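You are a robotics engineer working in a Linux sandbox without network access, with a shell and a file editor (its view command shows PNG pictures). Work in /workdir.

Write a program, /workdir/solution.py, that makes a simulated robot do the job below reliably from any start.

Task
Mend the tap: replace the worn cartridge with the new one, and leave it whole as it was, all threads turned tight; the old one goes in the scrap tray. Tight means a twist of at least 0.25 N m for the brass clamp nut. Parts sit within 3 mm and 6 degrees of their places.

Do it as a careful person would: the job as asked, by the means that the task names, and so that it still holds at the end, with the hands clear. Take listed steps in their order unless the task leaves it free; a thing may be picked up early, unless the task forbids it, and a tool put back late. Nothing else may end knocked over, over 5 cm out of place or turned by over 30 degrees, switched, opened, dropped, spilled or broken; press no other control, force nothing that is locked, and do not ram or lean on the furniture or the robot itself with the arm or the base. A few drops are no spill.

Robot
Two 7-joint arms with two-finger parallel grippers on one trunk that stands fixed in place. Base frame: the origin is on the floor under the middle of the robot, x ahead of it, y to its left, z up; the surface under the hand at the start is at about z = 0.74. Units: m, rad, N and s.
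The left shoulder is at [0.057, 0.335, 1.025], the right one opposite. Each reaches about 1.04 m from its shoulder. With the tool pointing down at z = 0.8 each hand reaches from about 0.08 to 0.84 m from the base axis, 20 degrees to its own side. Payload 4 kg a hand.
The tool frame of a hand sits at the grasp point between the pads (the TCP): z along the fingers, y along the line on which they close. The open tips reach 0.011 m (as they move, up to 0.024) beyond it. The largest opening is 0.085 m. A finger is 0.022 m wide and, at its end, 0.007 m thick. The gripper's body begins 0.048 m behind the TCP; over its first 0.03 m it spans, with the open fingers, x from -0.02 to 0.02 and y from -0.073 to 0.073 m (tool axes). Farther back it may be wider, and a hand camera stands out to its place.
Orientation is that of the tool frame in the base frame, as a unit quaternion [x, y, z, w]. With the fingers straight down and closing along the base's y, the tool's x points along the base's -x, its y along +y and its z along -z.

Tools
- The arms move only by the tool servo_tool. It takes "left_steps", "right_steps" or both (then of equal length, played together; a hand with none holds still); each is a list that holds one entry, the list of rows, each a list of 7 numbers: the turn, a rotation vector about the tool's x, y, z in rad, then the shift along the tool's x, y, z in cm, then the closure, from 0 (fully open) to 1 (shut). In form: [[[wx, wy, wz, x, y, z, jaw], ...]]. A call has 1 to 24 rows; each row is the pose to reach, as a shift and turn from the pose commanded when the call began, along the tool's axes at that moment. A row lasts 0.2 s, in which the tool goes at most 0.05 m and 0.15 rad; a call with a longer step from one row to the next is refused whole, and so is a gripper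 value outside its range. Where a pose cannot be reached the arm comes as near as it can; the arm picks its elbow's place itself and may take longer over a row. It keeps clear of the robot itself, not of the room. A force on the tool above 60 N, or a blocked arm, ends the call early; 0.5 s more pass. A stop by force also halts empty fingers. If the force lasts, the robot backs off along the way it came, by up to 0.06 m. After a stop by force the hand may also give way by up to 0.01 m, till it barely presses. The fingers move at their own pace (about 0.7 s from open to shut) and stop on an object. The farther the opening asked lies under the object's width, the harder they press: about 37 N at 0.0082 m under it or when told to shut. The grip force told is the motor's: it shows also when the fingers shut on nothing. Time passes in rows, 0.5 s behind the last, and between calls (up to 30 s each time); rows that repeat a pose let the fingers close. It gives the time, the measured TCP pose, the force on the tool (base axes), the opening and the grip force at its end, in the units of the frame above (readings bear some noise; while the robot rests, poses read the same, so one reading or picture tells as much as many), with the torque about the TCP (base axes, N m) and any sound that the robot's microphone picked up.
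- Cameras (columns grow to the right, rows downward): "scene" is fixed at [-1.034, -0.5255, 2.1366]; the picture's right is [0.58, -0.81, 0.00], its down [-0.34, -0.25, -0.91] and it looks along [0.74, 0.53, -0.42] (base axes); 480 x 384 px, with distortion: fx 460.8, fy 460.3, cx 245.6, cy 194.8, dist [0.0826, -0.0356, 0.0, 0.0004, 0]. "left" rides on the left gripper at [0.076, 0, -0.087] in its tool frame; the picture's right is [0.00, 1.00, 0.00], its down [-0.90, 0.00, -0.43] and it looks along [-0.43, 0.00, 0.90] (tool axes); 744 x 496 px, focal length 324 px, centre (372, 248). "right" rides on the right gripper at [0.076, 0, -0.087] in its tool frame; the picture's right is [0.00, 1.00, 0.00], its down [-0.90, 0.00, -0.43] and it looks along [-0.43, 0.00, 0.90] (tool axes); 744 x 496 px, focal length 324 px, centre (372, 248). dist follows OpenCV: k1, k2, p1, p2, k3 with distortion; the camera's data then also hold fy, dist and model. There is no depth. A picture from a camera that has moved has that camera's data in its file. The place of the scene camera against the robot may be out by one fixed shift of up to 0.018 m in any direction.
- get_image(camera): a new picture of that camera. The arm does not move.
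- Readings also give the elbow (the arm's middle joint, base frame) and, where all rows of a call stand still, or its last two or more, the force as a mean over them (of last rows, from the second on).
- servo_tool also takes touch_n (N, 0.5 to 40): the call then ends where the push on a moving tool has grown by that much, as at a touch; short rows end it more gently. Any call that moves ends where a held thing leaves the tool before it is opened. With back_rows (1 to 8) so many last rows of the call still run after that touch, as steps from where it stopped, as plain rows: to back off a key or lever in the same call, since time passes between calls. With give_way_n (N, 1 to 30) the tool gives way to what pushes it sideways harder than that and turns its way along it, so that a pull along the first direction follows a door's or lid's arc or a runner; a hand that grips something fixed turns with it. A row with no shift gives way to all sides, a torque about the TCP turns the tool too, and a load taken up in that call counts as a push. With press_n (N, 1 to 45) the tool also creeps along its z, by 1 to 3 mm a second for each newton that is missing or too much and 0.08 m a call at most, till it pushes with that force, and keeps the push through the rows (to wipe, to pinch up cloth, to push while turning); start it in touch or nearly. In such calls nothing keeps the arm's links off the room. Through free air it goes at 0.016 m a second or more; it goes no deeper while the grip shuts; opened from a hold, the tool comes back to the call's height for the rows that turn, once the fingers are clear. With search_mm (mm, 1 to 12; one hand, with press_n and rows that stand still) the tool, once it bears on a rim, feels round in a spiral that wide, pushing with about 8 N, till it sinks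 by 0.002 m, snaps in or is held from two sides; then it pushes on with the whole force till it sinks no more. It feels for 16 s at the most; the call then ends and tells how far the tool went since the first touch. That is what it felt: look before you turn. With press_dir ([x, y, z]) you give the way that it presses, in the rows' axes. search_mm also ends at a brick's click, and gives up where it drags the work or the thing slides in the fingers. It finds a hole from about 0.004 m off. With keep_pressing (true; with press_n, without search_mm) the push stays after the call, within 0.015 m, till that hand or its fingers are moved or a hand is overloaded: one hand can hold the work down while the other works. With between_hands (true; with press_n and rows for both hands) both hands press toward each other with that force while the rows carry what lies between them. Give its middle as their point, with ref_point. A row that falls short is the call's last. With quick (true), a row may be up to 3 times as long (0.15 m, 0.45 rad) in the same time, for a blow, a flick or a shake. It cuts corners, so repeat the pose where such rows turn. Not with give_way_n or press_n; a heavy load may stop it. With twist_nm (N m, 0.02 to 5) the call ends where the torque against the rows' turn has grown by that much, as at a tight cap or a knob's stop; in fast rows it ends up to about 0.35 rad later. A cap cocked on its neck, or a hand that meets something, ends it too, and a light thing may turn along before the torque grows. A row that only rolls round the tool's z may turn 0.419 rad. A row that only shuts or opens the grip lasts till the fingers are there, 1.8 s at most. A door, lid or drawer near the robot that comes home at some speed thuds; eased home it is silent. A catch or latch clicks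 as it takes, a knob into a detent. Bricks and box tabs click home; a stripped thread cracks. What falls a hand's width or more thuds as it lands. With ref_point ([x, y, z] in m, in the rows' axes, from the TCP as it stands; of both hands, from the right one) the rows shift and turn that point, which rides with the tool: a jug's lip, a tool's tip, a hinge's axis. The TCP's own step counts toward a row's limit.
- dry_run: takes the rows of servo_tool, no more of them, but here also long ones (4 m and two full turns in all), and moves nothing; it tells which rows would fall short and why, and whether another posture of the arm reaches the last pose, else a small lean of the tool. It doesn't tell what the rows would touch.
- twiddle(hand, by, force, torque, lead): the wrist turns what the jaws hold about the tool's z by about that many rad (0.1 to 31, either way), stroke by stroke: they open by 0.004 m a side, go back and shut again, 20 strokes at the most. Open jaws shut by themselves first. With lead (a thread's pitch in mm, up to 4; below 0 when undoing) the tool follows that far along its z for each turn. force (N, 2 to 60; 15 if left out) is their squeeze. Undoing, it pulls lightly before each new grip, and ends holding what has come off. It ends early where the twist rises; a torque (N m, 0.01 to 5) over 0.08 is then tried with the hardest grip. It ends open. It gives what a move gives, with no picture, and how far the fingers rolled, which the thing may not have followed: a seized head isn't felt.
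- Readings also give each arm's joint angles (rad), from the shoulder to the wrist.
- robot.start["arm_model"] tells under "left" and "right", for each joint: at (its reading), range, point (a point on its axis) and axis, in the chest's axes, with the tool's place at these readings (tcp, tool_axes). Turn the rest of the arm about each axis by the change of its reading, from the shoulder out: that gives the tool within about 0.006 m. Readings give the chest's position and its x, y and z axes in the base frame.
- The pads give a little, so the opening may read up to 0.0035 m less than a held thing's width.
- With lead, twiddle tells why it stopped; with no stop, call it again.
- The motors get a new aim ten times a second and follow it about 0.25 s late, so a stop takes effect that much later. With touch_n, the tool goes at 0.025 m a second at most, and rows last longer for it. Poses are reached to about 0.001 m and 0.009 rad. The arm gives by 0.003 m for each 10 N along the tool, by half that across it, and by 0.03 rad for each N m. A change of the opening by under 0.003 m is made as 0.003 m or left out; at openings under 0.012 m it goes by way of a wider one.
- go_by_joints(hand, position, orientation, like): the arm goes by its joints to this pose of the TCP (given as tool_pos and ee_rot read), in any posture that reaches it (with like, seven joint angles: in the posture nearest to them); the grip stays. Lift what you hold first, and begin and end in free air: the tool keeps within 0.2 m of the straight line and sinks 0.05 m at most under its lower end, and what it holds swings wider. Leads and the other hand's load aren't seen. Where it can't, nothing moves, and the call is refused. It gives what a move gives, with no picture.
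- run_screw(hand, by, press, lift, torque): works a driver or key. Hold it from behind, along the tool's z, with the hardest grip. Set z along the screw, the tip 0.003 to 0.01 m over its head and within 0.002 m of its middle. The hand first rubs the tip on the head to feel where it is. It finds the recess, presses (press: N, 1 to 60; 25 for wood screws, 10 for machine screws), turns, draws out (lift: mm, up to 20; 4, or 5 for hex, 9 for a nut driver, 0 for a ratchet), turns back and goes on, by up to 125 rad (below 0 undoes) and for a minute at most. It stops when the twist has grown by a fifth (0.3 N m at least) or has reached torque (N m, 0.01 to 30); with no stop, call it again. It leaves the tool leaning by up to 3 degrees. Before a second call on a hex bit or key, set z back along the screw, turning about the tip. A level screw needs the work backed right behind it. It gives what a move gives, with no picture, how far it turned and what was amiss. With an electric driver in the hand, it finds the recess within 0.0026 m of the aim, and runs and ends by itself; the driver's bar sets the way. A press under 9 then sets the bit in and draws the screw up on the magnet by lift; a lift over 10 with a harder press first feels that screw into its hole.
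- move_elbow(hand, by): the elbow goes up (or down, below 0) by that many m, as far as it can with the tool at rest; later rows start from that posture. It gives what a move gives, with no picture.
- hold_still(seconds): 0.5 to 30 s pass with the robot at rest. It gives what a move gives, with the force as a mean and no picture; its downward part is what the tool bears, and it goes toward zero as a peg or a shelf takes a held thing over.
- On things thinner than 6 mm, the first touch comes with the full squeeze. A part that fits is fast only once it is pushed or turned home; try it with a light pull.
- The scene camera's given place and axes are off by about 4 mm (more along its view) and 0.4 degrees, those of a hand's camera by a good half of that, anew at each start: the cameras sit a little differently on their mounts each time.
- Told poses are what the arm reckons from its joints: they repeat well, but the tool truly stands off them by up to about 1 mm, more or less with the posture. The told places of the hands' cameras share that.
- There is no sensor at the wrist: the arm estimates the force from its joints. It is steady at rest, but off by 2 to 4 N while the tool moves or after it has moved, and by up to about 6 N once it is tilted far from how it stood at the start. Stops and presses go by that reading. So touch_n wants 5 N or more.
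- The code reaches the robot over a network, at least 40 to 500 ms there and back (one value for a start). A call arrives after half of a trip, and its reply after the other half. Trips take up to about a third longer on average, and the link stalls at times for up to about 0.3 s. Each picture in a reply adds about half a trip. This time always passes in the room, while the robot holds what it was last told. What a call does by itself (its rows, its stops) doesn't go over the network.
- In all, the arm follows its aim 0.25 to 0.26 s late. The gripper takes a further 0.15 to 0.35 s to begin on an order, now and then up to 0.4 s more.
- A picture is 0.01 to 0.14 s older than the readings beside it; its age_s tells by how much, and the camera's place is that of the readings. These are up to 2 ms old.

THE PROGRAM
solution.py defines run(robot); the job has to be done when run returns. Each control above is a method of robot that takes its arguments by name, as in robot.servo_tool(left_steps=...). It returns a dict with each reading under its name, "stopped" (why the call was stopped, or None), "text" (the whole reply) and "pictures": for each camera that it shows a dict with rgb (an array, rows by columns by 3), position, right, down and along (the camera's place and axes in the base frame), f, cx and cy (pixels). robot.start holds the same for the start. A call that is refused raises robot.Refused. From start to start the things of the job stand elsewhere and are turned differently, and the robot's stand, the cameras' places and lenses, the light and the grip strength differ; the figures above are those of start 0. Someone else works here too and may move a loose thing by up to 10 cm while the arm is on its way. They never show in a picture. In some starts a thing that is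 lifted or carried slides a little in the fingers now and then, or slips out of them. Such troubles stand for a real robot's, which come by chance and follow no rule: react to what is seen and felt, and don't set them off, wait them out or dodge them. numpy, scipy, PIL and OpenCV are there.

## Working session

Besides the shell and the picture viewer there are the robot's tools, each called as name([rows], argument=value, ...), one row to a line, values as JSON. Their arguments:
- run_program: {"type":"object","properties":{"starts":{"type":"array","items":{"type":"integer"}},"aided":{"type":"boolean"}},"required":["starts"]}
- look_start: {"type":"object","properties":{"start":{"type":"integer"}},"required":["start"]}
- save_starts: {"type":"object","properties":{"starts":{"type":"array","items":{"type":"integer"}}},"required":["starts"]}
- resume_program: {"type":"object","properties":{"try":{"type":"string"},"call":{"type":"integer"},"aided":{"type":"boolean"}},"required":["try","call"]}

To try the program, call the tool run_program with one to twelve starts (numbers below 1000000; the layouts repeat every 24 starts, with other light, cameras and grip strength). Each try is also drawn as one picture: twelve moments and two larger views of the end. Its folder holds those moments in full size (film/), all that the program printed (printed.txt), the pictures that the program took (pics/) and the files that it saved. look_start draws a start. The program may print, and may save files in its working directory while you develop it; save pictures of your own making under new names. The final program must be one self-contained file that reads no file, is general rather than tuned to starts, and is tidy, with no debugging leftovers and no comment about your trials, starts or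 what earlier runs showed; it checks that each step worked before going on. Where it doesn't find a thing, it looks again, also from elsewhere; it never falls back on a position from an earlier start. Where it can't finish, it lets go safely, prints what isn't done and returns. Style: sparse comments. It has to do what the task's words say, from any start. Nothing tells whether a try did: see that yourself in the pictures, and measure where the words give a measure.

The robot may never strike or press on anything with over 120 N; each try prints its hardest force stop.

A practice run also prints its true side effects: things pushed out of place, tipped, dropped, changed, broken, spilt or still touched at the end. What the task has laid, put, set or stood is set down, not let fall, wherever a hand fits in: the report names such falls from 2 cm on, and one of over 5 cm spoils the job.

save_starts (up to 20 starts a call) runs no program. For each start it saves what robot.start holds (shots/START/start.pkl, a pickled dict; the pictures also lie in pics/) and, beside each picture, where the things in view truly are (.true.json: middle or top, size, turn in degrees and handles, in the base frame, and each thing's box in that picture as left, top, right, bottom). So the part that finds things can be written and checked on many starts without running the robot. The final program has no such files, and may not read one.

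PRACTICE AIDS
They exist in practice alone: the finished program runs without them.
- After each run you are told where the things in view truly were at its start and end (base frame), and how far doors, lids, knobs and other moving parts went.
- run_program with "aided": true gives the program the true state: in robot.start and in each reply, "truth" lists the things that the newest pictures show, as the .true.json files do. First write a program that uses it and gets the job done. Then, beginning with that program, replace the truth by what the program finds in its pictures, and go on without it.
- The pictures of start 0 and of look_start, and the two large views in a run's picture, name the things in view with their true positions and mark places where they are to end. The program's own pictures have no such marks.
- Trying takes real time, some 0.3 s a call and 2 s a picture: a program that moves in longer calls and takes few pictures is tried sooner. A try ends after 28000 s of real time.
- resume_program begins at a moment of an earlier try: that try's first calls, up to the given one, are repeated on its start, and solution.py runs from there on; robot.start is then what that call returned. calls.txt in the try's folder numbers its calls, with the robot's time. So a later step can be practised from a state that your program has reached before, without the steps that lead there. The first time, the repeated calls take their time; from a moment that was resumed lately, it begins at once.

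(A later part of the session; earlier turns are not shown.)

```bash
cd /workdir && cat build.sh && wc -l src/*.py && cat src/1_base.py src/2_arm.py
```

```text
#!/bin/bash
cd /workdir
case $1 in
 aid) cat src/1_base.py src/3a_view.py src/3b_shapes.py src/3c_eyes.py src/2_arm.py src/4_job.py src/aid.py > solution.py;;
 final) cat src/1_base.py src/3a_view.py src/3b_shapes.py src/3c_eyes.py src/2_arm.py src/4_job.py > solution.py;;
esac
python -c "import ast;ast.parse(open('solution.py').read())"; python -m pyflakes solution.py 2>/dev/null
  107 src/1_base.py
  157 src/2_arm.py
   93 src/3a_view.py
   81 src/3b_shapes.py
  147 src/3c_eyes.py
  602 src/4_job.py
  123 src/aid.py
 1310 total
"""Replaces the worn cartridge of a mixer tap, using the hand cameras and touch."""
from dataclasses import dataclass, field

import cv2
import numpy as np
from scipy.optimize import least_squares
from scipy.spatial.transform import Rotation

TABLE = 0.74
FULL_OPENING = 0.085
ARM_LENGTH = 0.735
WRIST_TO_TCP = 0.3095
UP = np.array([0.0, 0.0, 1.0])

# Heights above the table.
BODY_TOP = 0.124
STEM_TOP = 0.167
BUTTON_TOP = 0.185
TRAY_FLOOR = 0.004
TRAY_RIM = 0.028
LEAFLET_HEIGHT = 0.265
LEAFLET_RUN = 0.147
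LEAFLET_HALF = (0.0965, 0.21)

THREAD_LEAD = 0.0015 / (2 * np.pi)
THREAD_ANGLE = 6 * np.pi
GOOD_MATCH = 0.34
LEANS = (0.0, 0.15, 0.3, 0.45, 0.6, 0.75)


class Failure(Exception):
    """A step did not work."""


def wrap(angle, period=2 * np.pi):
    return (angle + period / 2) % period - period / 2


def heading(angle):
    return np.array([np.cos(angle), np.sin(angle)])


def at(xy, height):
    return np.array([xy[0], xy[1], TABLE + height])


def steps_between(start, end, step=0.03):
    count = int(np.ceil(np.linalg.norm(end - start) / step - 0.01))
    return [start + (end - start) * (k + 1) / count for k in range(count)]


def frame(facing, lean=0.0):
    """Tool pointing down, its camera toward `facing`, its tips leaning that way by `lean`."""
    x = np.append(heading(facing) * np.cos(lean), np.sin(lean))
    z = np.append(heading(facing) * np.sin(lean), -np.cos(lean))
    return Rotation.from_matrix(np.column_stack([x, np.cross(z, x), z]))


def tip_length(opening):
    """How far the finger tips reach beyond the TCP."""
    return np.sqrt(0.0569 ** 2 - (opening / 2 - 0.0064) ** 2) - 0.0333


def hand_points(opening):
    """Points on the hand's outline, in the tool frame."""
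    half, tip = opening / 2, tip_length(opening)
    knuckle = 0.063 + 0.12 * opening
    slabs = [((-0.011, 0.011), (half, half + 0.007), (tip, tip - 0.015)),
             ((-0.013, 0.013), (half + 0.018,), (tip - 0.035,)),
             ((-0.02, 0.02), ((half + 0.018 + knuckle) / 2,), (-0.03,)),
             ((-0.02, 0.02), (0.03, knuckle), (-0.05, -0.08)),
             ((-0.057, 0.06, 0.08, 0.1), (0.0, 0.022), (-0.082, -0.12)),
             ((-0.045, 0.045, 0.085), (0.0, 0.045), (-0.15, -0.2)),
             ((-0.05, 0.05), (0.05,), (-0.25, -0.31))]
    return np.array([(x, side * y, z) for xs, ys, zs in slabs
                     for x in xs for y in ys for z in zs for side in (-1, 1)])


@dataclass
class Block:
    """An obstacle standing on the table: a rounded rectangle whose top may slope along its yaw."""
    xy: np.ndarray
    top: float
    radius: float = 0.0
    yaw: float = 0.0
    half: tuple = (0.0, 0.0)
    slope: float = 0.0

    def local(self, points):
        along = heading(self.yaw)
        offset = points[..., :2] - self.xy
        return offset @ along, offset @ np.array([-along[1], along[0]])

    def distance(self, points):
        u, v = self.local(points)
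        return np.hypot(np.maximum(abs(u) - self.half[0], 0),
                        np.maximum(abs(v) - self.half[1], 0)) - self.radius

    def height(self, points, margin=0.0):
        from_front = np.maximum(self.half[0] - self.local(points)[0] + margin, 0)
        return TABLE + (np.minimum(self.top, self.slope * from_front) if self.slope else self.top)

    def gap(self, points):
        above = (points[..., 2] - self.height(points)) / np.hypot(1, self.slope)
        return np.maximum(self.distance(points), above)


class Link:
    """The robot together with its newest readings."""

    def __init__(self, robot):
        self.robot = robot
        self.reading = robot.start

    def call(self, tool, **arguments):
        self.reading = getattr(self.robot, tool)(**arguments)
        return self.reading


class Arm:
    """Moves one hand through poses (position, facing, lean) given in the base frame."""

    def __init__(self, link, side):
        self.link, self.side = link, side
        model = link.reading["arm_model"][side]
        self.shoulder = np.add(model["point"][1], link.reading["chest position"])
        self.command = (self.pos, self.rot)
        self.aim, self.lean = self.pos, 0.0
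        self.opening = FULL_OPENING
        self.loaded = None
        self.camera_error = np.zeros(3)
        self.sounds = ""

        roll = self.read("joint angles")[6] * np.sign(np.dot(model["axis"][6], self.rot.apply(UP)))
        x, y, _ = self.rot.apply([1, 0, 0])
        unwound = self.azimuth(self.pos) - roll
        self.facing = unwound + wrap(np.arctan2(y, x) - unwound)

    def read(self, name):
        return np.array(self.link.reading[f"{self.side}_{name}"])

    @property
    def pos(self):
        return self.read("tool_pos")

    @property
    def rot(self):
        return Rotation.from_quat(self.read("ee_rot"))

    @property
    def height(self):
        return self.pos[2] - TABLE

    @property
    def width(self):
        return float(self.read("width"))

    @property
    def push(self):
        return self.read("wrist_force")[2]

    @property
    def twist(self):
        return self.read("ft_torque")[2]

    def azimuth(self, point):
        return np.arctan2(point[1] - self.shoulder[1], point[0] - self.shoulder[0])

    def roll(self, point, facing):
        """How far the wrist is turned from the middle of its range."""
        return wrap(facing - self.azimuth(point))

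    def spare_reach(self, point, facing=0.0, lean=0.0):
        wrist = point - WRIST_TO_TCP * frame(facing, lean).apply(UP)
        return ARM_LENGTH - np.linalg.norm(wrist - self.shoulder, axis=-1)

    def play(self, poses, **options):
        """Runs through the poses and returns why the hand stopped early, or None."""
        while poses:
            chunk = poses[:20]
            origin, inverse = self.command[0], self.command[1].inv()
            rows = [[*(inverse * frame(facing, lean)).as_rotvec(), *inverse.apply(pos - origin) * 100,
                     1 - self.opening / FULL_OPENING] for pos, facing, lean in chunk]
            reply = self.link.call("servo_tool", **{f"{self.side}_steps": [np.array(rows).tolist()]}, **options)
            self.sounds += " ".join(line for line in reply["text"].splitlines() if line.startswith("heard"))
            stop = reply["stopped"] or ("out of reach" if "out of reach" in reply["text"] else None)
            if not stop:
                self.aim, self.facing, self.lean = chunk[-1]
                self.command = (self.aim, frame(self.facing, self.lean))
                poses = poses[20:]
                continue
            reached = self.adopt_measured_pose(chunk)
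            # Finger tips that come off a surface can be mistaken for a grip that is lost.
            if self.loaded or "held thing" not in stop:
                return stop
            poses = self.path(*poses[reached]) + poses[reached + 1:]
        return None

    def adopt_measured_pose(self, poses):
        """Carries on from where the hand really is; returns the index of the nearest pose."""
        nearest = int(np.argmin([np.linalg.norm(pos - self.pos) + 0.1 * (frame(*turn).inv() * self.rot).magnitude()
                                 for pos, *turn in poses]))
        _, facing, self.lean = poses[nearest]
        x, y, _ = self.rot.apply([1, 0, 0])
        self.aim, self.facing = self.pos, facing + wrap(np.arctan2(y, x) - facing)
        self.command = (self.pos, self.rot)
        return nearest

    def path(self, pos=None, facing=None, lean=None, step=0.04, turn=0.13):
        pos = self.aim if pos is None else pos
        facing = self.facing if facing is None else facing
        lean = self.lean if lean is None else lean
        count = max(np.linalg.norm(pos - self.aim) / step,
                    np.hypot(facing - self.facing, lean - self.lean) / turn, 1)
        return [(self.aim + share * (pos - self.aim), self.facing + share * (facing - self.facing),
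                 self.lean + share * (lean - self.lean))
                for share in np.linspace(0, 1, int(np.ceil(count)) + 1)[1:]]

    def move(self, pos=None, facing=None, lean=None, step=0.04, turn=0.13, rest=0, **options):
        poses = self.path(pos, facing, lean, step, turn)
        return self.play(poses + poses[-1:] * rest, **options)

    def trust_measurement(self, share):
        """In free air the measured pose tells what the arm is really being told."""
        pos, rot = self.command
        self.command = (pos + share * (self.pos - pos),
                        rot * Rotation.from_rotvec(share * (rot.inv() * self.rot).as_rotvec()))

    def settle(self):
        for _ in range(2):
            tilt = (self.rot.inv() * frame(self.facing, self.lean)).magnitude()
            if np.linalg.norm((self.pos - self.aim)[:2]) < 0.0009 and tilt < 0.01:
                break
            self.trust_measurement(0.5)
            self.move()

    def set_opening(self, opening):
        if opening != self.opening:
            self.opening = opening
            self.move()

    def keep_elbow_up(self):
        if self.elbow_lean() > 0.33:
            self.link.call("move_elbow", hand=self.side, by=0.3)
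            self.trust_measurement(0.5)

    def elbow_lean(self):
        """Sine of the angle by which the elbow has swung out of the upright plane."""
        wrist = self.pos - WRIST_TO_TCP * self.rot.apply(UP) - self.shoulder
        normal = np.cross(wrist, self.read("elbow") - self.shoulder)
        return abs(normal[2]) / np.linalg.norm(normal)

    def unwind(self, pos, facing, lean):
        """Goes to a pose in free air with the elbow up and all joints far from their limits."""
        swing = self.azimuth(pos) * -np.sign(self.shoulder[1])
        self.link.call("go_by_joints", hand=self.side, position=pos.tolist(),
                       orientation=frame(facing, lean).as_quat().tolist(), like=[swing, 0.1, 0, 1.4, 0, 1.3, 0])
        self.adopt_measured_pose([(pos, facing, lean)])

    def look(self):
        picture = self.link.robot.get_image(camera=self.side)["pictures"][self.side]
        return View(picture, -self.rot.apply(self.camera_error))
```

```bash
cd /workdir && cat src/4_job.py
```

```text
class Handler:
    """Finds, carries and sets down the loose things, with one hand at a time."""

    def __init__(self, robot):
        self.link = Link(robot)
        self.arms = [Arm(self.link, side) for side in ("left", "right")]
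        self.scene = Scene()
        self.grasp = None

    @property
    def held(self):
        return self.arm.loaded

    def holding(self):
        return self.arm.read("grasp_force") > 8 and self.arm.width > 0.004

    def expect_no_stop(self, stop):
        if self.held and not self.holding():
            part, self.arm.loaded = self.held, None
            part.place, part.xy = "unknown", self.arm.pos[:2]
            raise Failure(f"the {part.name} left the fingers")
        if stop:
            raise Failure(stop)

    def outline(self, facing, lean):
        """The hand and what it holds, as offsets from the TCP."""
        points = frame(facing, lean).apply(hand_points(self.arm.opening))
        if self.held:
            part, foot = self.held, -self.grasp.rise - 0.008
            rim = [np.append(part.radius * heading(a), foot) for a in np.arange(8) * np.pi / 4]
            if part is self.scene.lever:
                rim += [np.append(r * heading(facing + part.yaw - part.facing), foot + 0.01) for r in (0.04, 0.07, 0.1)]
            points = np.vstack([points, rim])
        return points

    def clear_height(self, pos, facing, lean, floor=0.015):
        """The lowest height of the TCP at which the hand passes over everything at this place."""
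        offsets = self.outline(facing, lean)
        points = pos + offsets
        lowest = np.full(len(points), TABLE + floor)
        for block in self.scene.blocks():
            near = block.distance(points) < 0.025
            lowest[near] = np.maximum(lowest, block.height(points, 0.02) + 0.008)[near]
        return (lowest - offsets[:, 2]).max()

    def travel(self, pos, facing, lean=0.0):
        """Goes up, over whatever is in the way and down to the pose."""
        arm = self.arm
        facing = arm.azimuth(pos) + arm.roll(pos, facing)
        floor = 0.08 if np.linalg.norm((pos - arm.aim)[:2]) > 0.03 else 0.015
        across = [(arm.aim, arm.facing, arm.lean)] + arm.path(pos, facing, lean, step=0.03, turn=0.12)
        heights = np.array([max(pose[0][2], self.clear_height(*pose, floor)) for pose in across])
        heights = np.minimum(np.maximum.accumulate(heights), np.maximum.accumulate(heights[::-1])[::-1])
        for k in range(1, len(heights)):
            heights[k] = max(heights[k], heights[k - 1] - 0.03)
            heights[-k - 1] = max(heights[-k - 1], heights[-k] - 0.03)
        across = [(np.append(p[:2], z), f, l) for (p, f, l), z in zip(across, heights)]
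        rise = [(p, *across[0][1:]) for p in steps_between(arm.aim, across[0][0])]
        sink = [(p, facing, lean) for p in steps_between(across[-1][0], pos)]
        self.expect_no_stop(arm.play(rise + across[1:] + sink))
        arm.trust_measurement(0.3)
        arm.keep_elbow_up()

    def withdraw(self):
        self.arm.opening = FULL_OPENING
        self.travel(at([0.38, np.copysign(0.42, self.arm.shoulder[1])], 0.42), 0.0)

    def use(self, arm):
        if arm is not self.arm:
            self.withdraw()
            self.arm = arm

    def lower_to(self, pos, touch=6):
        """Goes straight down and tells whether something was touched on the way."""
        arm = self.arm
        stop = arm.move(pos, step=0.02, touch_n=touch)
        touched = bool(stop) and "force on the tool changed" in stop
        self.expect_no_stop(None if touched else stop)
        if touched:
            arm.aim = np.append(pos[:2], arm.pos[2])
            arm.command = (arm.aim, frame(arm.facing, arm.lean))
        return touched

    def lift(self, distance, step=0.02):
        self.expect_no_stop(self.arm.move(self.arm.aim + distance * UP, step=step))

    def lookouts(self, near, height):
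        """Pictures from above: first round `near`, then all over the table."""
        arms = sorted(self.arms, key=lambda arm: arm is not self.arm)
        places = [(self.arm, near + shift) for shift in ((0, 0), (0, 0.14), (0, -0.14), (-0.14, 0))] * (near is not None)
        places += [(arm, np.array([x, y * np.sign(arm.shoulder[1])]))
                   for arm in arms[:1 if self.held else 2] for x, y in ((0.66, 0.08), (0.66, 0.36), (0.46, 0.36), (0.46, 0.08))]
        for arm, xy in places:
            self.use(arm)
            if not self.held:
                arm.opening = FULL_OPENING
            facing = arm.azimuth(xy)
            pos = at(xy, height)
            pos[2] = max(pos[2], self.clear_height(pos, facing, 0.44))
            if 0.01 < arm.spare_reach(pos, facing, 0.44) and np.linalg.norm(xy - arm.shoulder[:2]) > 0.33:
                self.travel(pos, facing, 0.44)
                yield arm.look()

    def search(self, part, views, foot=0.0, height=0.3):
        """Finds a thing in these pictures or else from other places."""
        if not self.scene.sight(part, views, foot):
            near = np.array([0.55, 0.0]) if part.xy is None else part.xy
            if not any(self.scene.sight(part, [view], foot) for view in self.lookouts(near, height)):
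                raise Failure(f"the {part.name} is not to be seen")

    def grasp_pos(self, xy, foot, grasp, facing, lean):
        """Where the TCP goes; leaning pads keep their lowest corner as high as upright ones."""
        rise = grasp.rise + 0.011 * np.sin(lean) - tip_length(grasp.width) * (1 - np.cos(lean))
        return at(xy - 0.01 * np.sin(lean) * heading(facing), foot + rise)

    def hover_rise(self, part, grasp):
        return max(part.height + 0.035 - grasp.rise, 0.03)

    def foot_of(self, part):
        return TRAY_FLOOR * self.scene.in_tray(part.xy)

    def facings(self, arm, part, grasp):
        """The ways in which the hand may be turned to take a part, the best first."""
        if part is self.scene.lever:
            turns = [part.yaw + end + turn for end in (0, np.pi) for turn in (0, 0.35, -0.35, 0.7, -0.7)]
            return sorted(turns, key=lambda facing: abs(np.sin(facing - part.yaw)))
        turns = part.yaw + np.arange(4) * np.pi / 2 if grasp is STEM else arm.azimuth(part.xy) + np.arange(-5, 6) * 0.4
        return sorted(turns, key=lambda facing: abs(arm.roll(part.xy, facing)))

    def plan_grasp(self, arm, part, grasp, leans=(0.0,), suits=lambda facing: True):
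        """The best facing and lean for taking a part off the table, or None."""
        options, blocks = [], self.scene.blocks([part])
        for lean in leans:
            for rank, facing in enumerate(filter(suits, self.facings(arm, part, grasp))):
                pos = self.grasp_pos(part.xy, self.foot_of(part), grasp, facing, lean)
                if abs(arm.roll(pos, facing)) < 2.4 and arm.spare_reach(pos + 0.08 * UP, facing, lean) > 0.01:
                    points = pos + frame(facing, lean).apply(hand_points(grasp.opening))
                    points = np.vstack([points, points + 0.02 * UP, points + 0.04 * UP])
                    room = min(block.gap(points).min() for block in blocks)
                    if room > 0.003:
                        options.append((min(room, 0.015) - 0.0001 * rank - 0.02 * lean, facing, lean))
        return max(options)[1:] if options else None

    def close_on(self, part, grasp):
        arm = self.arm
        soft = part is self.scene.ring
        if soft:
            arm.set_opening(grasp.width + 0.002)
        arm.set_opening(max(grasp.width - (0.009 if soft else 0.014), 0.0))
        if not self.holding():
            arm.move(rest=3)
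        width = arm.width
        if not self.holding() or abs(width - grasp.width) > 0.0035:
            arm.set_opening(grasp.opening)
            raise Failure(f"the fingers closed to {width * 1000:.0f} mm, not on the {part.name}")
        arm.loaded, self.grasp, part.facing = part, grasp, arm.facing

    def let_go(self):
        self.arm.loaded = None
        self.arm.set_opening(self.grasp.opening)

    def pick(self, arm, part, grasp, facing, lean):
        self.use(arm)
        arm.opening, foot = grasp.opening, self.foot_of(part)
        self.travel(self.grasp_pos(part.xy, foot, grasp, facing, lean) + self.hover_rise(part, grasp) * UP, facing, lean)
        pose, score = part.shape.fit(arm.look(), [*part.xy, part.yaw], foot, 0.012, 0.8)
        if score < GOOD_MATCH:
            part.place = "unknown"
            raise Failure(f"the {part.name} is not where it was")
        part.xy, part.yaw = pose[:2], pose[2]
        facing = arm.facing + (wrap(part.yaw - arm.facing, np.pi / 2) if grasp is STEM else 0.0)
        if grasp is STEM and abs(facing - arm.facing) > 0.2:
            raise Failure(f"the {part.name} is turned otherwise than it seemed")
        pos = self.grasp_pos(part.xy, foot, grasp, facing, lean)
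        arm.move(np.append(pos[:2], arm.aim[2]), facing)
        arm.settle()
        if part is self.scene.ring:
            self.lower_to(pos - 0.006 * UP)
        elif self.lower_to(pos, touch=8):
            raise Failure(f"the fingers came down on something beside the {part.name}")
        self.close_on(part, grasp)
        part.place = "hand"
        self.lift(0.025)

    def look_down_on(self, xy, facing, lean):
        """Brings the held part over a place and brings the picture of the table up to date."""
        pos = self.grasp_pos(xy, 0.125, self.grasp, facing, lean)
        pos[2] = max(pos[2], self.clear_height(pos, facing, lean))
        self.travel(pos, facing, lean)
        self.scene.watch(self.arm.look())

    def set_down(self, xy, facing, lean, floor=0.0):
        arm, part = self.arm, self.held
        pos = self.grasp_pos(xy, floor, self.grasp, facing, lean)
        self.travel(pos + 0.04 * UP, facing, lean)
        self.lower_to(pos - 0.015 * UP)
        if arm.pos[2] - pos[2] > 0.02:
            raise Failure(f"something is in the way of the {part.name}")
        part.xy, part.place = xy, "table"
        part.yaw += arm.facing - part.facing
        self.let_go()
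        self.lift(self.hover_rise(part, self.grasp))

    def park(self, near, receiver):
        """Sets the held part down on a free place from which `receiver` can take it."""
        arm, part, scene = self.arm, self.held, self.scene
        facing = arm.azimuth(near)
        tail = facing + part.yaw - part.facing if part is scene.lever else None
        for _ in range(4):
            spot = scene.free_spot([(arm, facing, arm.lean), (receiver, 0.0, 0.0)], near, tail)
            self.look_down_on(spot, facing, arm.lean)
            if scene.room(spot) > 0.05:
                return self.set_down(spot, facing, arm.lean)
        raise Failure(f"there is no place for the {part.name}")

    def shift(self, part, receiver):
        """Moves a part that `receiver` can't take as it stands to a place where it can."""
        grasp = BARREL if part in (self.scene.new, self.scene.worn) else part.grasp
        for arm in sorted(self.arms, key=lambda arm: arm is not receiver):
            plan = self.plan_grasp(arm, part, grasp, LEANS[:1 if part is self.scene.ring else None])
            if plan:
                self.pick(arm, part, grasp, *plan)
                return self.park(part.xy, receiver)
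        raise Failure(f"the {part.name} is out of reach")

    def fetch(self, arm, part, lean=0.0, suits=lambda facing: True):
        for _ in range(3):
            plan = self.plan_grasp(arm, part, part.grasp, (lean,), suits)
            if plan:
                return self.pick(arm, part, part.grasp, *plan)
            self.shift(part, arm)
        raise Failure(f"the {part.name} can't be gripped")


class Job(Handler):
    """The work at the tap. Every step starts from the state that it finds, so it can be tried again."""

    def __init__(self, robot):
        super().__init__(robot)
        self.start_views = [View(robot.start["pictures"][arm.side]) for arm in self.arms]
        self.worker = self.tap_facing = None
        self.tap_rise = 0.0

    def survey(self):
        scene, views = self.scene, list(self.start_views)
        for self.arm in self.arms:
            arm = self.arm
            arm.move(at(arm.aim, 0.46))
            arm.unwind(at([0.55, np.copysign(0.2, arm.shoulder[1])], 0.46), 0.0, 0.44)
            views.append(arm.look())
        scene.table = TableMap(views)
        scene.leaflet = scene.table.find_leaflet(views)
        scene.tap_xy = None
        self.search(scene.lever, views, scene.lever.seat, 0.46)
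        scene.tap_xy, scene.tap_yaw = scene.lever.xy, scene.lever.yaw
        self.worker = max(self.arms, key=lambda arm: arm.spare_reach(self.on_tap(0.2)))
        for self.arm in sorted(self.arms, key=lambda arm: arm is self.worker):
            if self.arm is not self.worker:
                self.withdraw()
        for part in (scene.tray, scene.new):
            self.search(part, views)
            part.place = "table"

    def measure_tap(self):
        """Views from three sides tell the tap's axis apart from the error in the camera's place."""
        scene, lever, arm = self.scene, self.scene.lever, self.worker
        self.use(arm)
        arm.camera_error, rows, seen = np.zeros(3), [], []
        for turn in (-1.5, 1.5, 0.0):
            azimuth = arm.azimuth(scene.tap_xy)
            self.tap_facing = azimuth + wrap(scene.tap_yaw - azimuth, np.pi)
            view = self.look_at_tap(azimuth + turn if turn else self.tap_facing)
            pose, score = lever.shape.fit(view, [*scene.tap_xy, scene.tap_yaw], lever.seat, 0.012, 0.6)
            if score < GOOD_MATCH:
                raise Failure("the lever is not to be seen on the tap")
            scene.tap_xy, scene.tap_yaw = pose[:2], pose[2]
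            rows.append(np.hstack([np.eye(2), arm.rot.as_matrix()[:2, :2]]))
            seen.append(pose[:2])
        solution, residual = np.linalg.lstsq(np.vstack(rows), np.hstack(seen), rcond=None)[:2]
        if residual[0] > 0.002 ** 2:
            raise Failure("the views of the tap don't agree")
        scene.tap_xy, arm.camera_error[:2] = solution[:2], solution[2:]
        self.tap_facing += wrap(scene.tap_yaw - self.tap_facing, np.pi)
        lever.yaw = scene.tap_yaw

    def on_tap(self, height):
        return at(self.scene.tap_xy, height + self.tap_rise)

    def look_at_tap(self, facing):
        self.arm.opening = FULL_OPENING
        self.travel(self.on_tap(0.215), facing)
        return self.arm.look()

    def height_on_tap(self, part):
        """How high the part's foot is in the tap, going by a picture; None if it isn't there."""
        self.use(self.worker)
        view = self.look_at_tap(self.tap_facing)
        yaws = self.scene.tap_yaw + np.arange(0, part.shape.period + 0.01, 0.02)
        poses = np.column_stack([np.tile(self.scene.tap_xy, (len(yaws), 1)), yaws])
        feet = part.seat + np.arange(-0.004, 0.035, 0.0005)
        scores = np.array([part.shape.match(view, poses, foot) for foot in feet])
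        row, column = np.unravel_index(scores.argmax(), scores.shape)
        if scores.max() < GOOD_MATCH:
            return None
        part.yaw = yaws[column]
        return feet[row]

    def expect_seated(self, part):
        foot = self.height_on_tap(part)
        if foot is None or foot > part.seat + 0.002:
            raise Failure(f"the {part.name} is not on its seat")

    def locate(self, part):
        """Finds a part that has been dropped or moved."""
        scene = self.scene
        if np.linalg.norm(part.xy - scene.tap_xy) < 0.04 and self.height_on_tap(part):
            part.place = "tap"
        else:
            self.search(part, [self.arm.look()])
            part.place = "tray" if part is scene.worn and scene.in_tray(part.xy) else "table"

    def recover(self):
        """Empties the hand safely, clears the work and finds what is missing."""
        arm = self.arm
        if self.held and self.held.place == "tap":
            self.let_go()
        if not self.held:
            arm.set_opening(max(arm.opening, self.grasp.opening if self.grasp else FULL_OPENING))
        if arm.height < 0.25:
            self.lift(0.05, step=0.01)
        if self.held:
            self.park(arm.pos[:2], arm)
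        for part in self.scene.parts:
            if part.place == "unknown" and part.xy is not None:
                self.locate(part)

    def over_tap(self, facing, lean=0.0):
        below = self.grasp.rise + 0.008 if self.held else tip_length(self.arm.opening)
        pos = self.on_tap(self.scene.tap_top() + below + 0.009)
        self.travel(pos - np.append(0.01 * np.sin(lean) * heading(facing), 0), facing, lean)
        self.arm.settle()

    def grip_on_tap(self, part, facing, lean=0.0):
        foot = self.height_on_tap(part)
        if foot is None:
            part.place, part.xy = "unknown", self.scene.tap_xy
            raise Failure(f"the {part.name} is not to be seen on the tap")
        foot = part.seat if foot < part.seat + 0.002 else foot
        if part is self.scene.lever:
            askew = wrap(part.yaw - facing, np.pi)
            facing += askew - np.clip(askew, -0.3, 0.3)
        self.arm.opening = part.grasp.opening
        self.over_tap(facing, lean)
        if self.lower_to(self.grasp_pos(self.scene.tap_xy, foot + self.tap_rise, part.grasp, facing, lean), touch=8):
            raise Failure(f"the fingers came down on the {part.name}")
        self.close_on(part, part.grasp)

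    def draw_out(self, part):
        top = BODY_TOP if part in (self.scene.worn, self.scene.new) else STEM_TOP
        self.lift(top + part.grasp.rise + 0.02 - self.arm.height, step=0.008)
        if self.arm.push < -8:
            raise Failure(f"the {part.name} did not come off")
        part.place = "hand"

    def touch_top(self, height, opening):
        """Rests the finger tips on a part of the tap and returns how much higher it is than expected."""
        self.arm.opening = opening
        self.over_tap(self.tap_facing)
        level = self.on_tap(height + tip_length(opening))
        if not self.lower_to(level - 0.006 * UP):
            raise Failure("the finger tips found nothing to rest on")
        return self.arm.pos[2] - level[2]

    def feel_tap_height(self):
        shroud = self.scene.shroud
        self.tap_rise += self.touch_top(shroud.seat + shroud.height, 0.033)
        self.lift(0.01)

    def turn_nut(self, angle, bias):
        """Turns the gripped nut (counter-clockwise above 0) along its thread, pulling or pushing by `bias`."""
        arm = self.arm
        start, facing = arm.aim, arm.facing
        turns = np.linspace(0, angle, int(np.ceil(abs(angle) / 0.14)) + 1)[1:]
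        self.expect_no_stop(arm.play([(start + (bias + THREAD_LEAD * t) * UP, facing + t, 0.0) for t in turns]))

    def regrip_nut(self, facing, angle_up):
        """Takes a new grip on the nut, which is turned up from its seat by this angle."""
        arm, nut = self.arm, self.scene.nut
        arm.move(np.append(self.scene.tap_xy, arm.pos[2]))
        arm.loaded = None
        arm.set_opening(0.06)
        arm.move(self.on_tap(nut.seat + THREAD_LEAD * np.clip(angle_up, 0, THREAD_ANGLE) + nut.grasp.rise))
        arm.move(facing=facing, turn=0.3)
        arm.keep_elbow_up()
        self.close_on(nut, nut.grasp)

    def unscrew(self, start, stroke):
        arm = self.arm
        angle_up = (arm.aim[2] - self.on_tap(self.scene.nut.seat + self.grasp.rise)[2]) / THREAD_LEAD
        for count in range(1, 14):
            low = arm.pos[2]
            self.turn_nut(stroke, 0.003)
            if arm.pos[2] - low > THREAD_LEAD * stroke + 0.0013:
                self.lift(0.004, step=0.004)
                if arm.pos[2] - low > 0.005:
                    return
            self.regrip_nut(start, angle_up + stroke * count)
        raise Failure("the nut did not come loose")

    def pull_off(self, part):
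        arm = self.worker
        azimuth = arm.azimuth(self.scene.tap_xy)
        if part is self.scene.nut:
            stroke = 2.75
            start = azimuth - stroke / 2
            self.grip_on_tap(part, start)
            self.unscrew(start, stroke)
        elif part is self.scene.ring:
            self.grip_on_tap(part, self.tap_facing)
        else:
            # Far out the shoulder has little pull to spare; a leaning hand and a low elbow relieve it.
            reach = np.linalg.norm(self.scene.tap_xy - arm.shoulder[:2])
            self.grip_on_tap(part, azimuth, np.arcsin(np.clip((reach - 0.45) / WRIST_TO_TCP, 0, 0.68)))
            self.link.call("move_elbow", hand=arm.side, by=1.23 - arm.read("elbow")[2])
        self.draw_out(part)
        arm.keep_elbow_up()

    def take_off(self, part):
        if part.place == "tap":
            self.pull_off(part)
            self.park(self.scene.tap_xy, self.worker)

    def reaches_tray(self, arm, lean):
        xy = self.scene.tray.xy
        return arm.spare_reach(at(xy, 0.2), arm.azimuth(xy), lean) > 0.015

    def scrap_worn(self):
        scene, worn, tray = self.scene, self.scene.worn, self.scene.tray
        if worn.place == "tray":
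            return
        ways = [(arm, lean) for lean in LEANS for arm in self.arms if self.reaches_tray(arm, lean)]
        if not ways:
            raise Failure("the scrap tray is out of reach")
        if worn.place == "tap":
            self.pull_off(worn)
            if not self.reaches_tray(self.arm, self.arm.lean):
                self.park(tray.xy, ways[0][0])
        if worn.place == "table":
            self.fetch(ways[0][0], worn, ways[0][1])
        carrier, lean = self.arm, self.arm.lean
        self.look_down_on(tray.xy, carrier.azimuth(tray.xy), lean)
        self.search(tray, [carrier.look()])
        self.set_down(tray.xy, carrier.azimuth(tray.xy), lean, TRAY_FLOOR)
        worn.place = "unknown"
        self.locate(worn)
        if worn.place != "tray":
            raise Failure("the worn cartridge is not in the tray")

    def slide_on(self, part, facing, free_to):
        """Lowers the held part onto the tap; it has to get within `free_to` of its seat untouched."""
        self.over_tap(facing)
        self.lower_to(self.on_tap(part.seat + self.grasp.rise - 0.004), touch=7)
        if self.above_seat(part) > free_to:
            raise Failure(f"the {part.name} stopped {self.above_seat(part) * 1000:.0f} mm short of its seat")
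        part.place = "tap"

    def above_seat(self, part):
        return self.arm.pos[2] - self.on_tap(part.seat + self.grasp.rise)[2]

    def release_on_tap(self):
        self.arm.move(np.append(self.scene.tap_xy, self.arm.pos[2]))
        self.let_go()

    def press(self, limit):
        """Pushes down step by step until a snap is heard or the force reaches the limit."""
        arm = self.arm
        for _ in range(14):
            if "snap" in arm.sounds or arm.push > limit:
                break
            arm.move(arm.aim - 0.004 * UP, step=0.002, rest=2)

    def fit_cartridge(self):
        arm, new = self.worker, self.scene.new
        self.take_off(new)
        self.fetch(arm, new)
        self.slide_on(new, self.tap_facing, 0.026)
        arm.sounds = ""
        self.press(24)
        if self.above_seat(new) > 0.002:
            # The stem is square, so the slot in the foot may lie across the rib in the bore.
            arm.move(np.append(self.scene.tap_xy, arm.pos[2] + 0.003))
            self.expect_no_stop(arm.move(facing=arm.facing - np.copysign(np.pi / 2, arm.roll(arm.aim, arm.facing))))
            self.press(24)
        self.release_on_tap()
        self.expect_seated(new)

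    def fit_ring(self):
        ring = self.scene.ring
        self.take_off(ring)
        self.fetch(self.worker, ring)
        self.slide_on(ring, self.tap_facing, 0.004)
        self.release_on_tap()
        self.expect_seated(ring)

    def tighten(self):
        """Turns on until the pads slip on the knurl; returns the twist that the nut then bears."""
        arm, twists = self.arm, []
        for _ in range(16):
            self.expect_no_stop(arm.move(facing=arm.facing - 0.1, rest=2))
            twists.append(arm.twist)
        self.release_on_tap()
        return np.mean(sorted(twists)[-3:]) - arm.twist

    def fit_nut(self):
        arm, nut, stroke = self.worker, self.scene.nut, 2.62
        self.take_off(nut)
        self.fetch(arm, nut)
        start = arm.azimuth(self.scene.tap_xy) + stroke / 2
        self.slide_on(nut, start, THREAD_LEAD * THREAD_ANGLE + 0.003)
        for count in range(1, 8):
            self.turn_nut(-stroke, -0.002 if count == 1 else -0.0005)
            self.regrip_nut(start, THREAD_ANGLE - stroke * count)
        for _ in range(4):
            twist = self.tighten()
            print('twist', twist)
            if twist > 0.35:
                return self.expect_seated(nut)
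            self.regrip_nut(start, 0.0)
        raise Failure("the nut did not get tight")

    def snap_home(self, part, top, opening):
        self.arm.sounds = ""
        self.release_on_tap()
        self.touch_top(part.seat + top, opening)
        self.press(48)
        self.arm.move(self.on_tap(part.seat + top + 0.035), step=0.01)
        if "snap" not in self.arm.sounds:
            raise Failure(f"the {part.name} did not snap home")
        self.expect_seated(part)

    def fit_shroud(self):
        shroud = self.scene.shroud
        self.take_off(shroud)
        self.fetch(self.worker, shroud)
        self.slide_on(shroud, self.tap_facing, 0.004)
        self.snap_home(shroud, shroud.height, 0.033)

    def fit_lever(self):
        scene, lever = self.scene, self.scene.lever
        self.take_off(lever)
        self.fetch(self.worker, lever,
                   suits=lambda facing: abs(self.worker.roll(scene.tap_xy, facing + scene.tap_yaw - lever.yaw)) < 2.0)
        self.slide_on(lever, lever.facing + scene.tap_yaw - lever.yaw, 0.004)
        self.snap_home(lever, 0.024, 0.023)
        if abs(wrap(lever.yaw - scene.tap_yaw)) > np.radians(5):
            raise Failure("the lever does not point along the spout")

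    def steps(self):
        scene = self.scene
        return [("find the tap, the tray and the new cartridge", self.survey),
                ("measure the tap", self.measure_tap),
                ("take off the lever", lambda: self.take_off(scene.lever)),
                ("feel the tap's height", self.feel_tap_height),
                ("take off the shroud", lambda: self.take_off(scene.shroud)),
                ("unscrew the nut", lambda: self.take_off(scene.nut)),
                ("take off the ring", lambda: self.take_off(scene.ring)),
                ("put the worn cartridge in the tray", self.scrap_worn),
                ("fit the new cartridge", self.fit_cartridge),
                ("fit the ring", self.fit_ring),
                ("screw on the nut and tighten it", self.fit_nut),
                ("fit the shroud", self.fit_shroud),
                ("fit the lever", self.fit_lever),
                ("withdraw the hand", self.withdraw)]

    def attempt(self, step, tries=6):
        """Returns what kept the step from working, or None."""
        for count in range(tries):
            try:
                if count:
                    self.recover()
                step()
                return None
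            except (Failure, self.link.robot.Refused) as trouble:
                reason = str(trouble)
                print('retry:', reason)
        return reason


def run(robot):
    job = Job(robot)
    steps = job.steps()
    for index, (name, step) in enumerate(steps):
        reason = job.attempt(step)
        if reason:
            print(f"Could not {name}: {reason}.")
            print("Not done: " + "; ".join(name for name, _ in steps[index:]) + ".")
            job.attempt(job.withdraw)
            return
    print("The cartridge is replaced and the tap is whole.")
```

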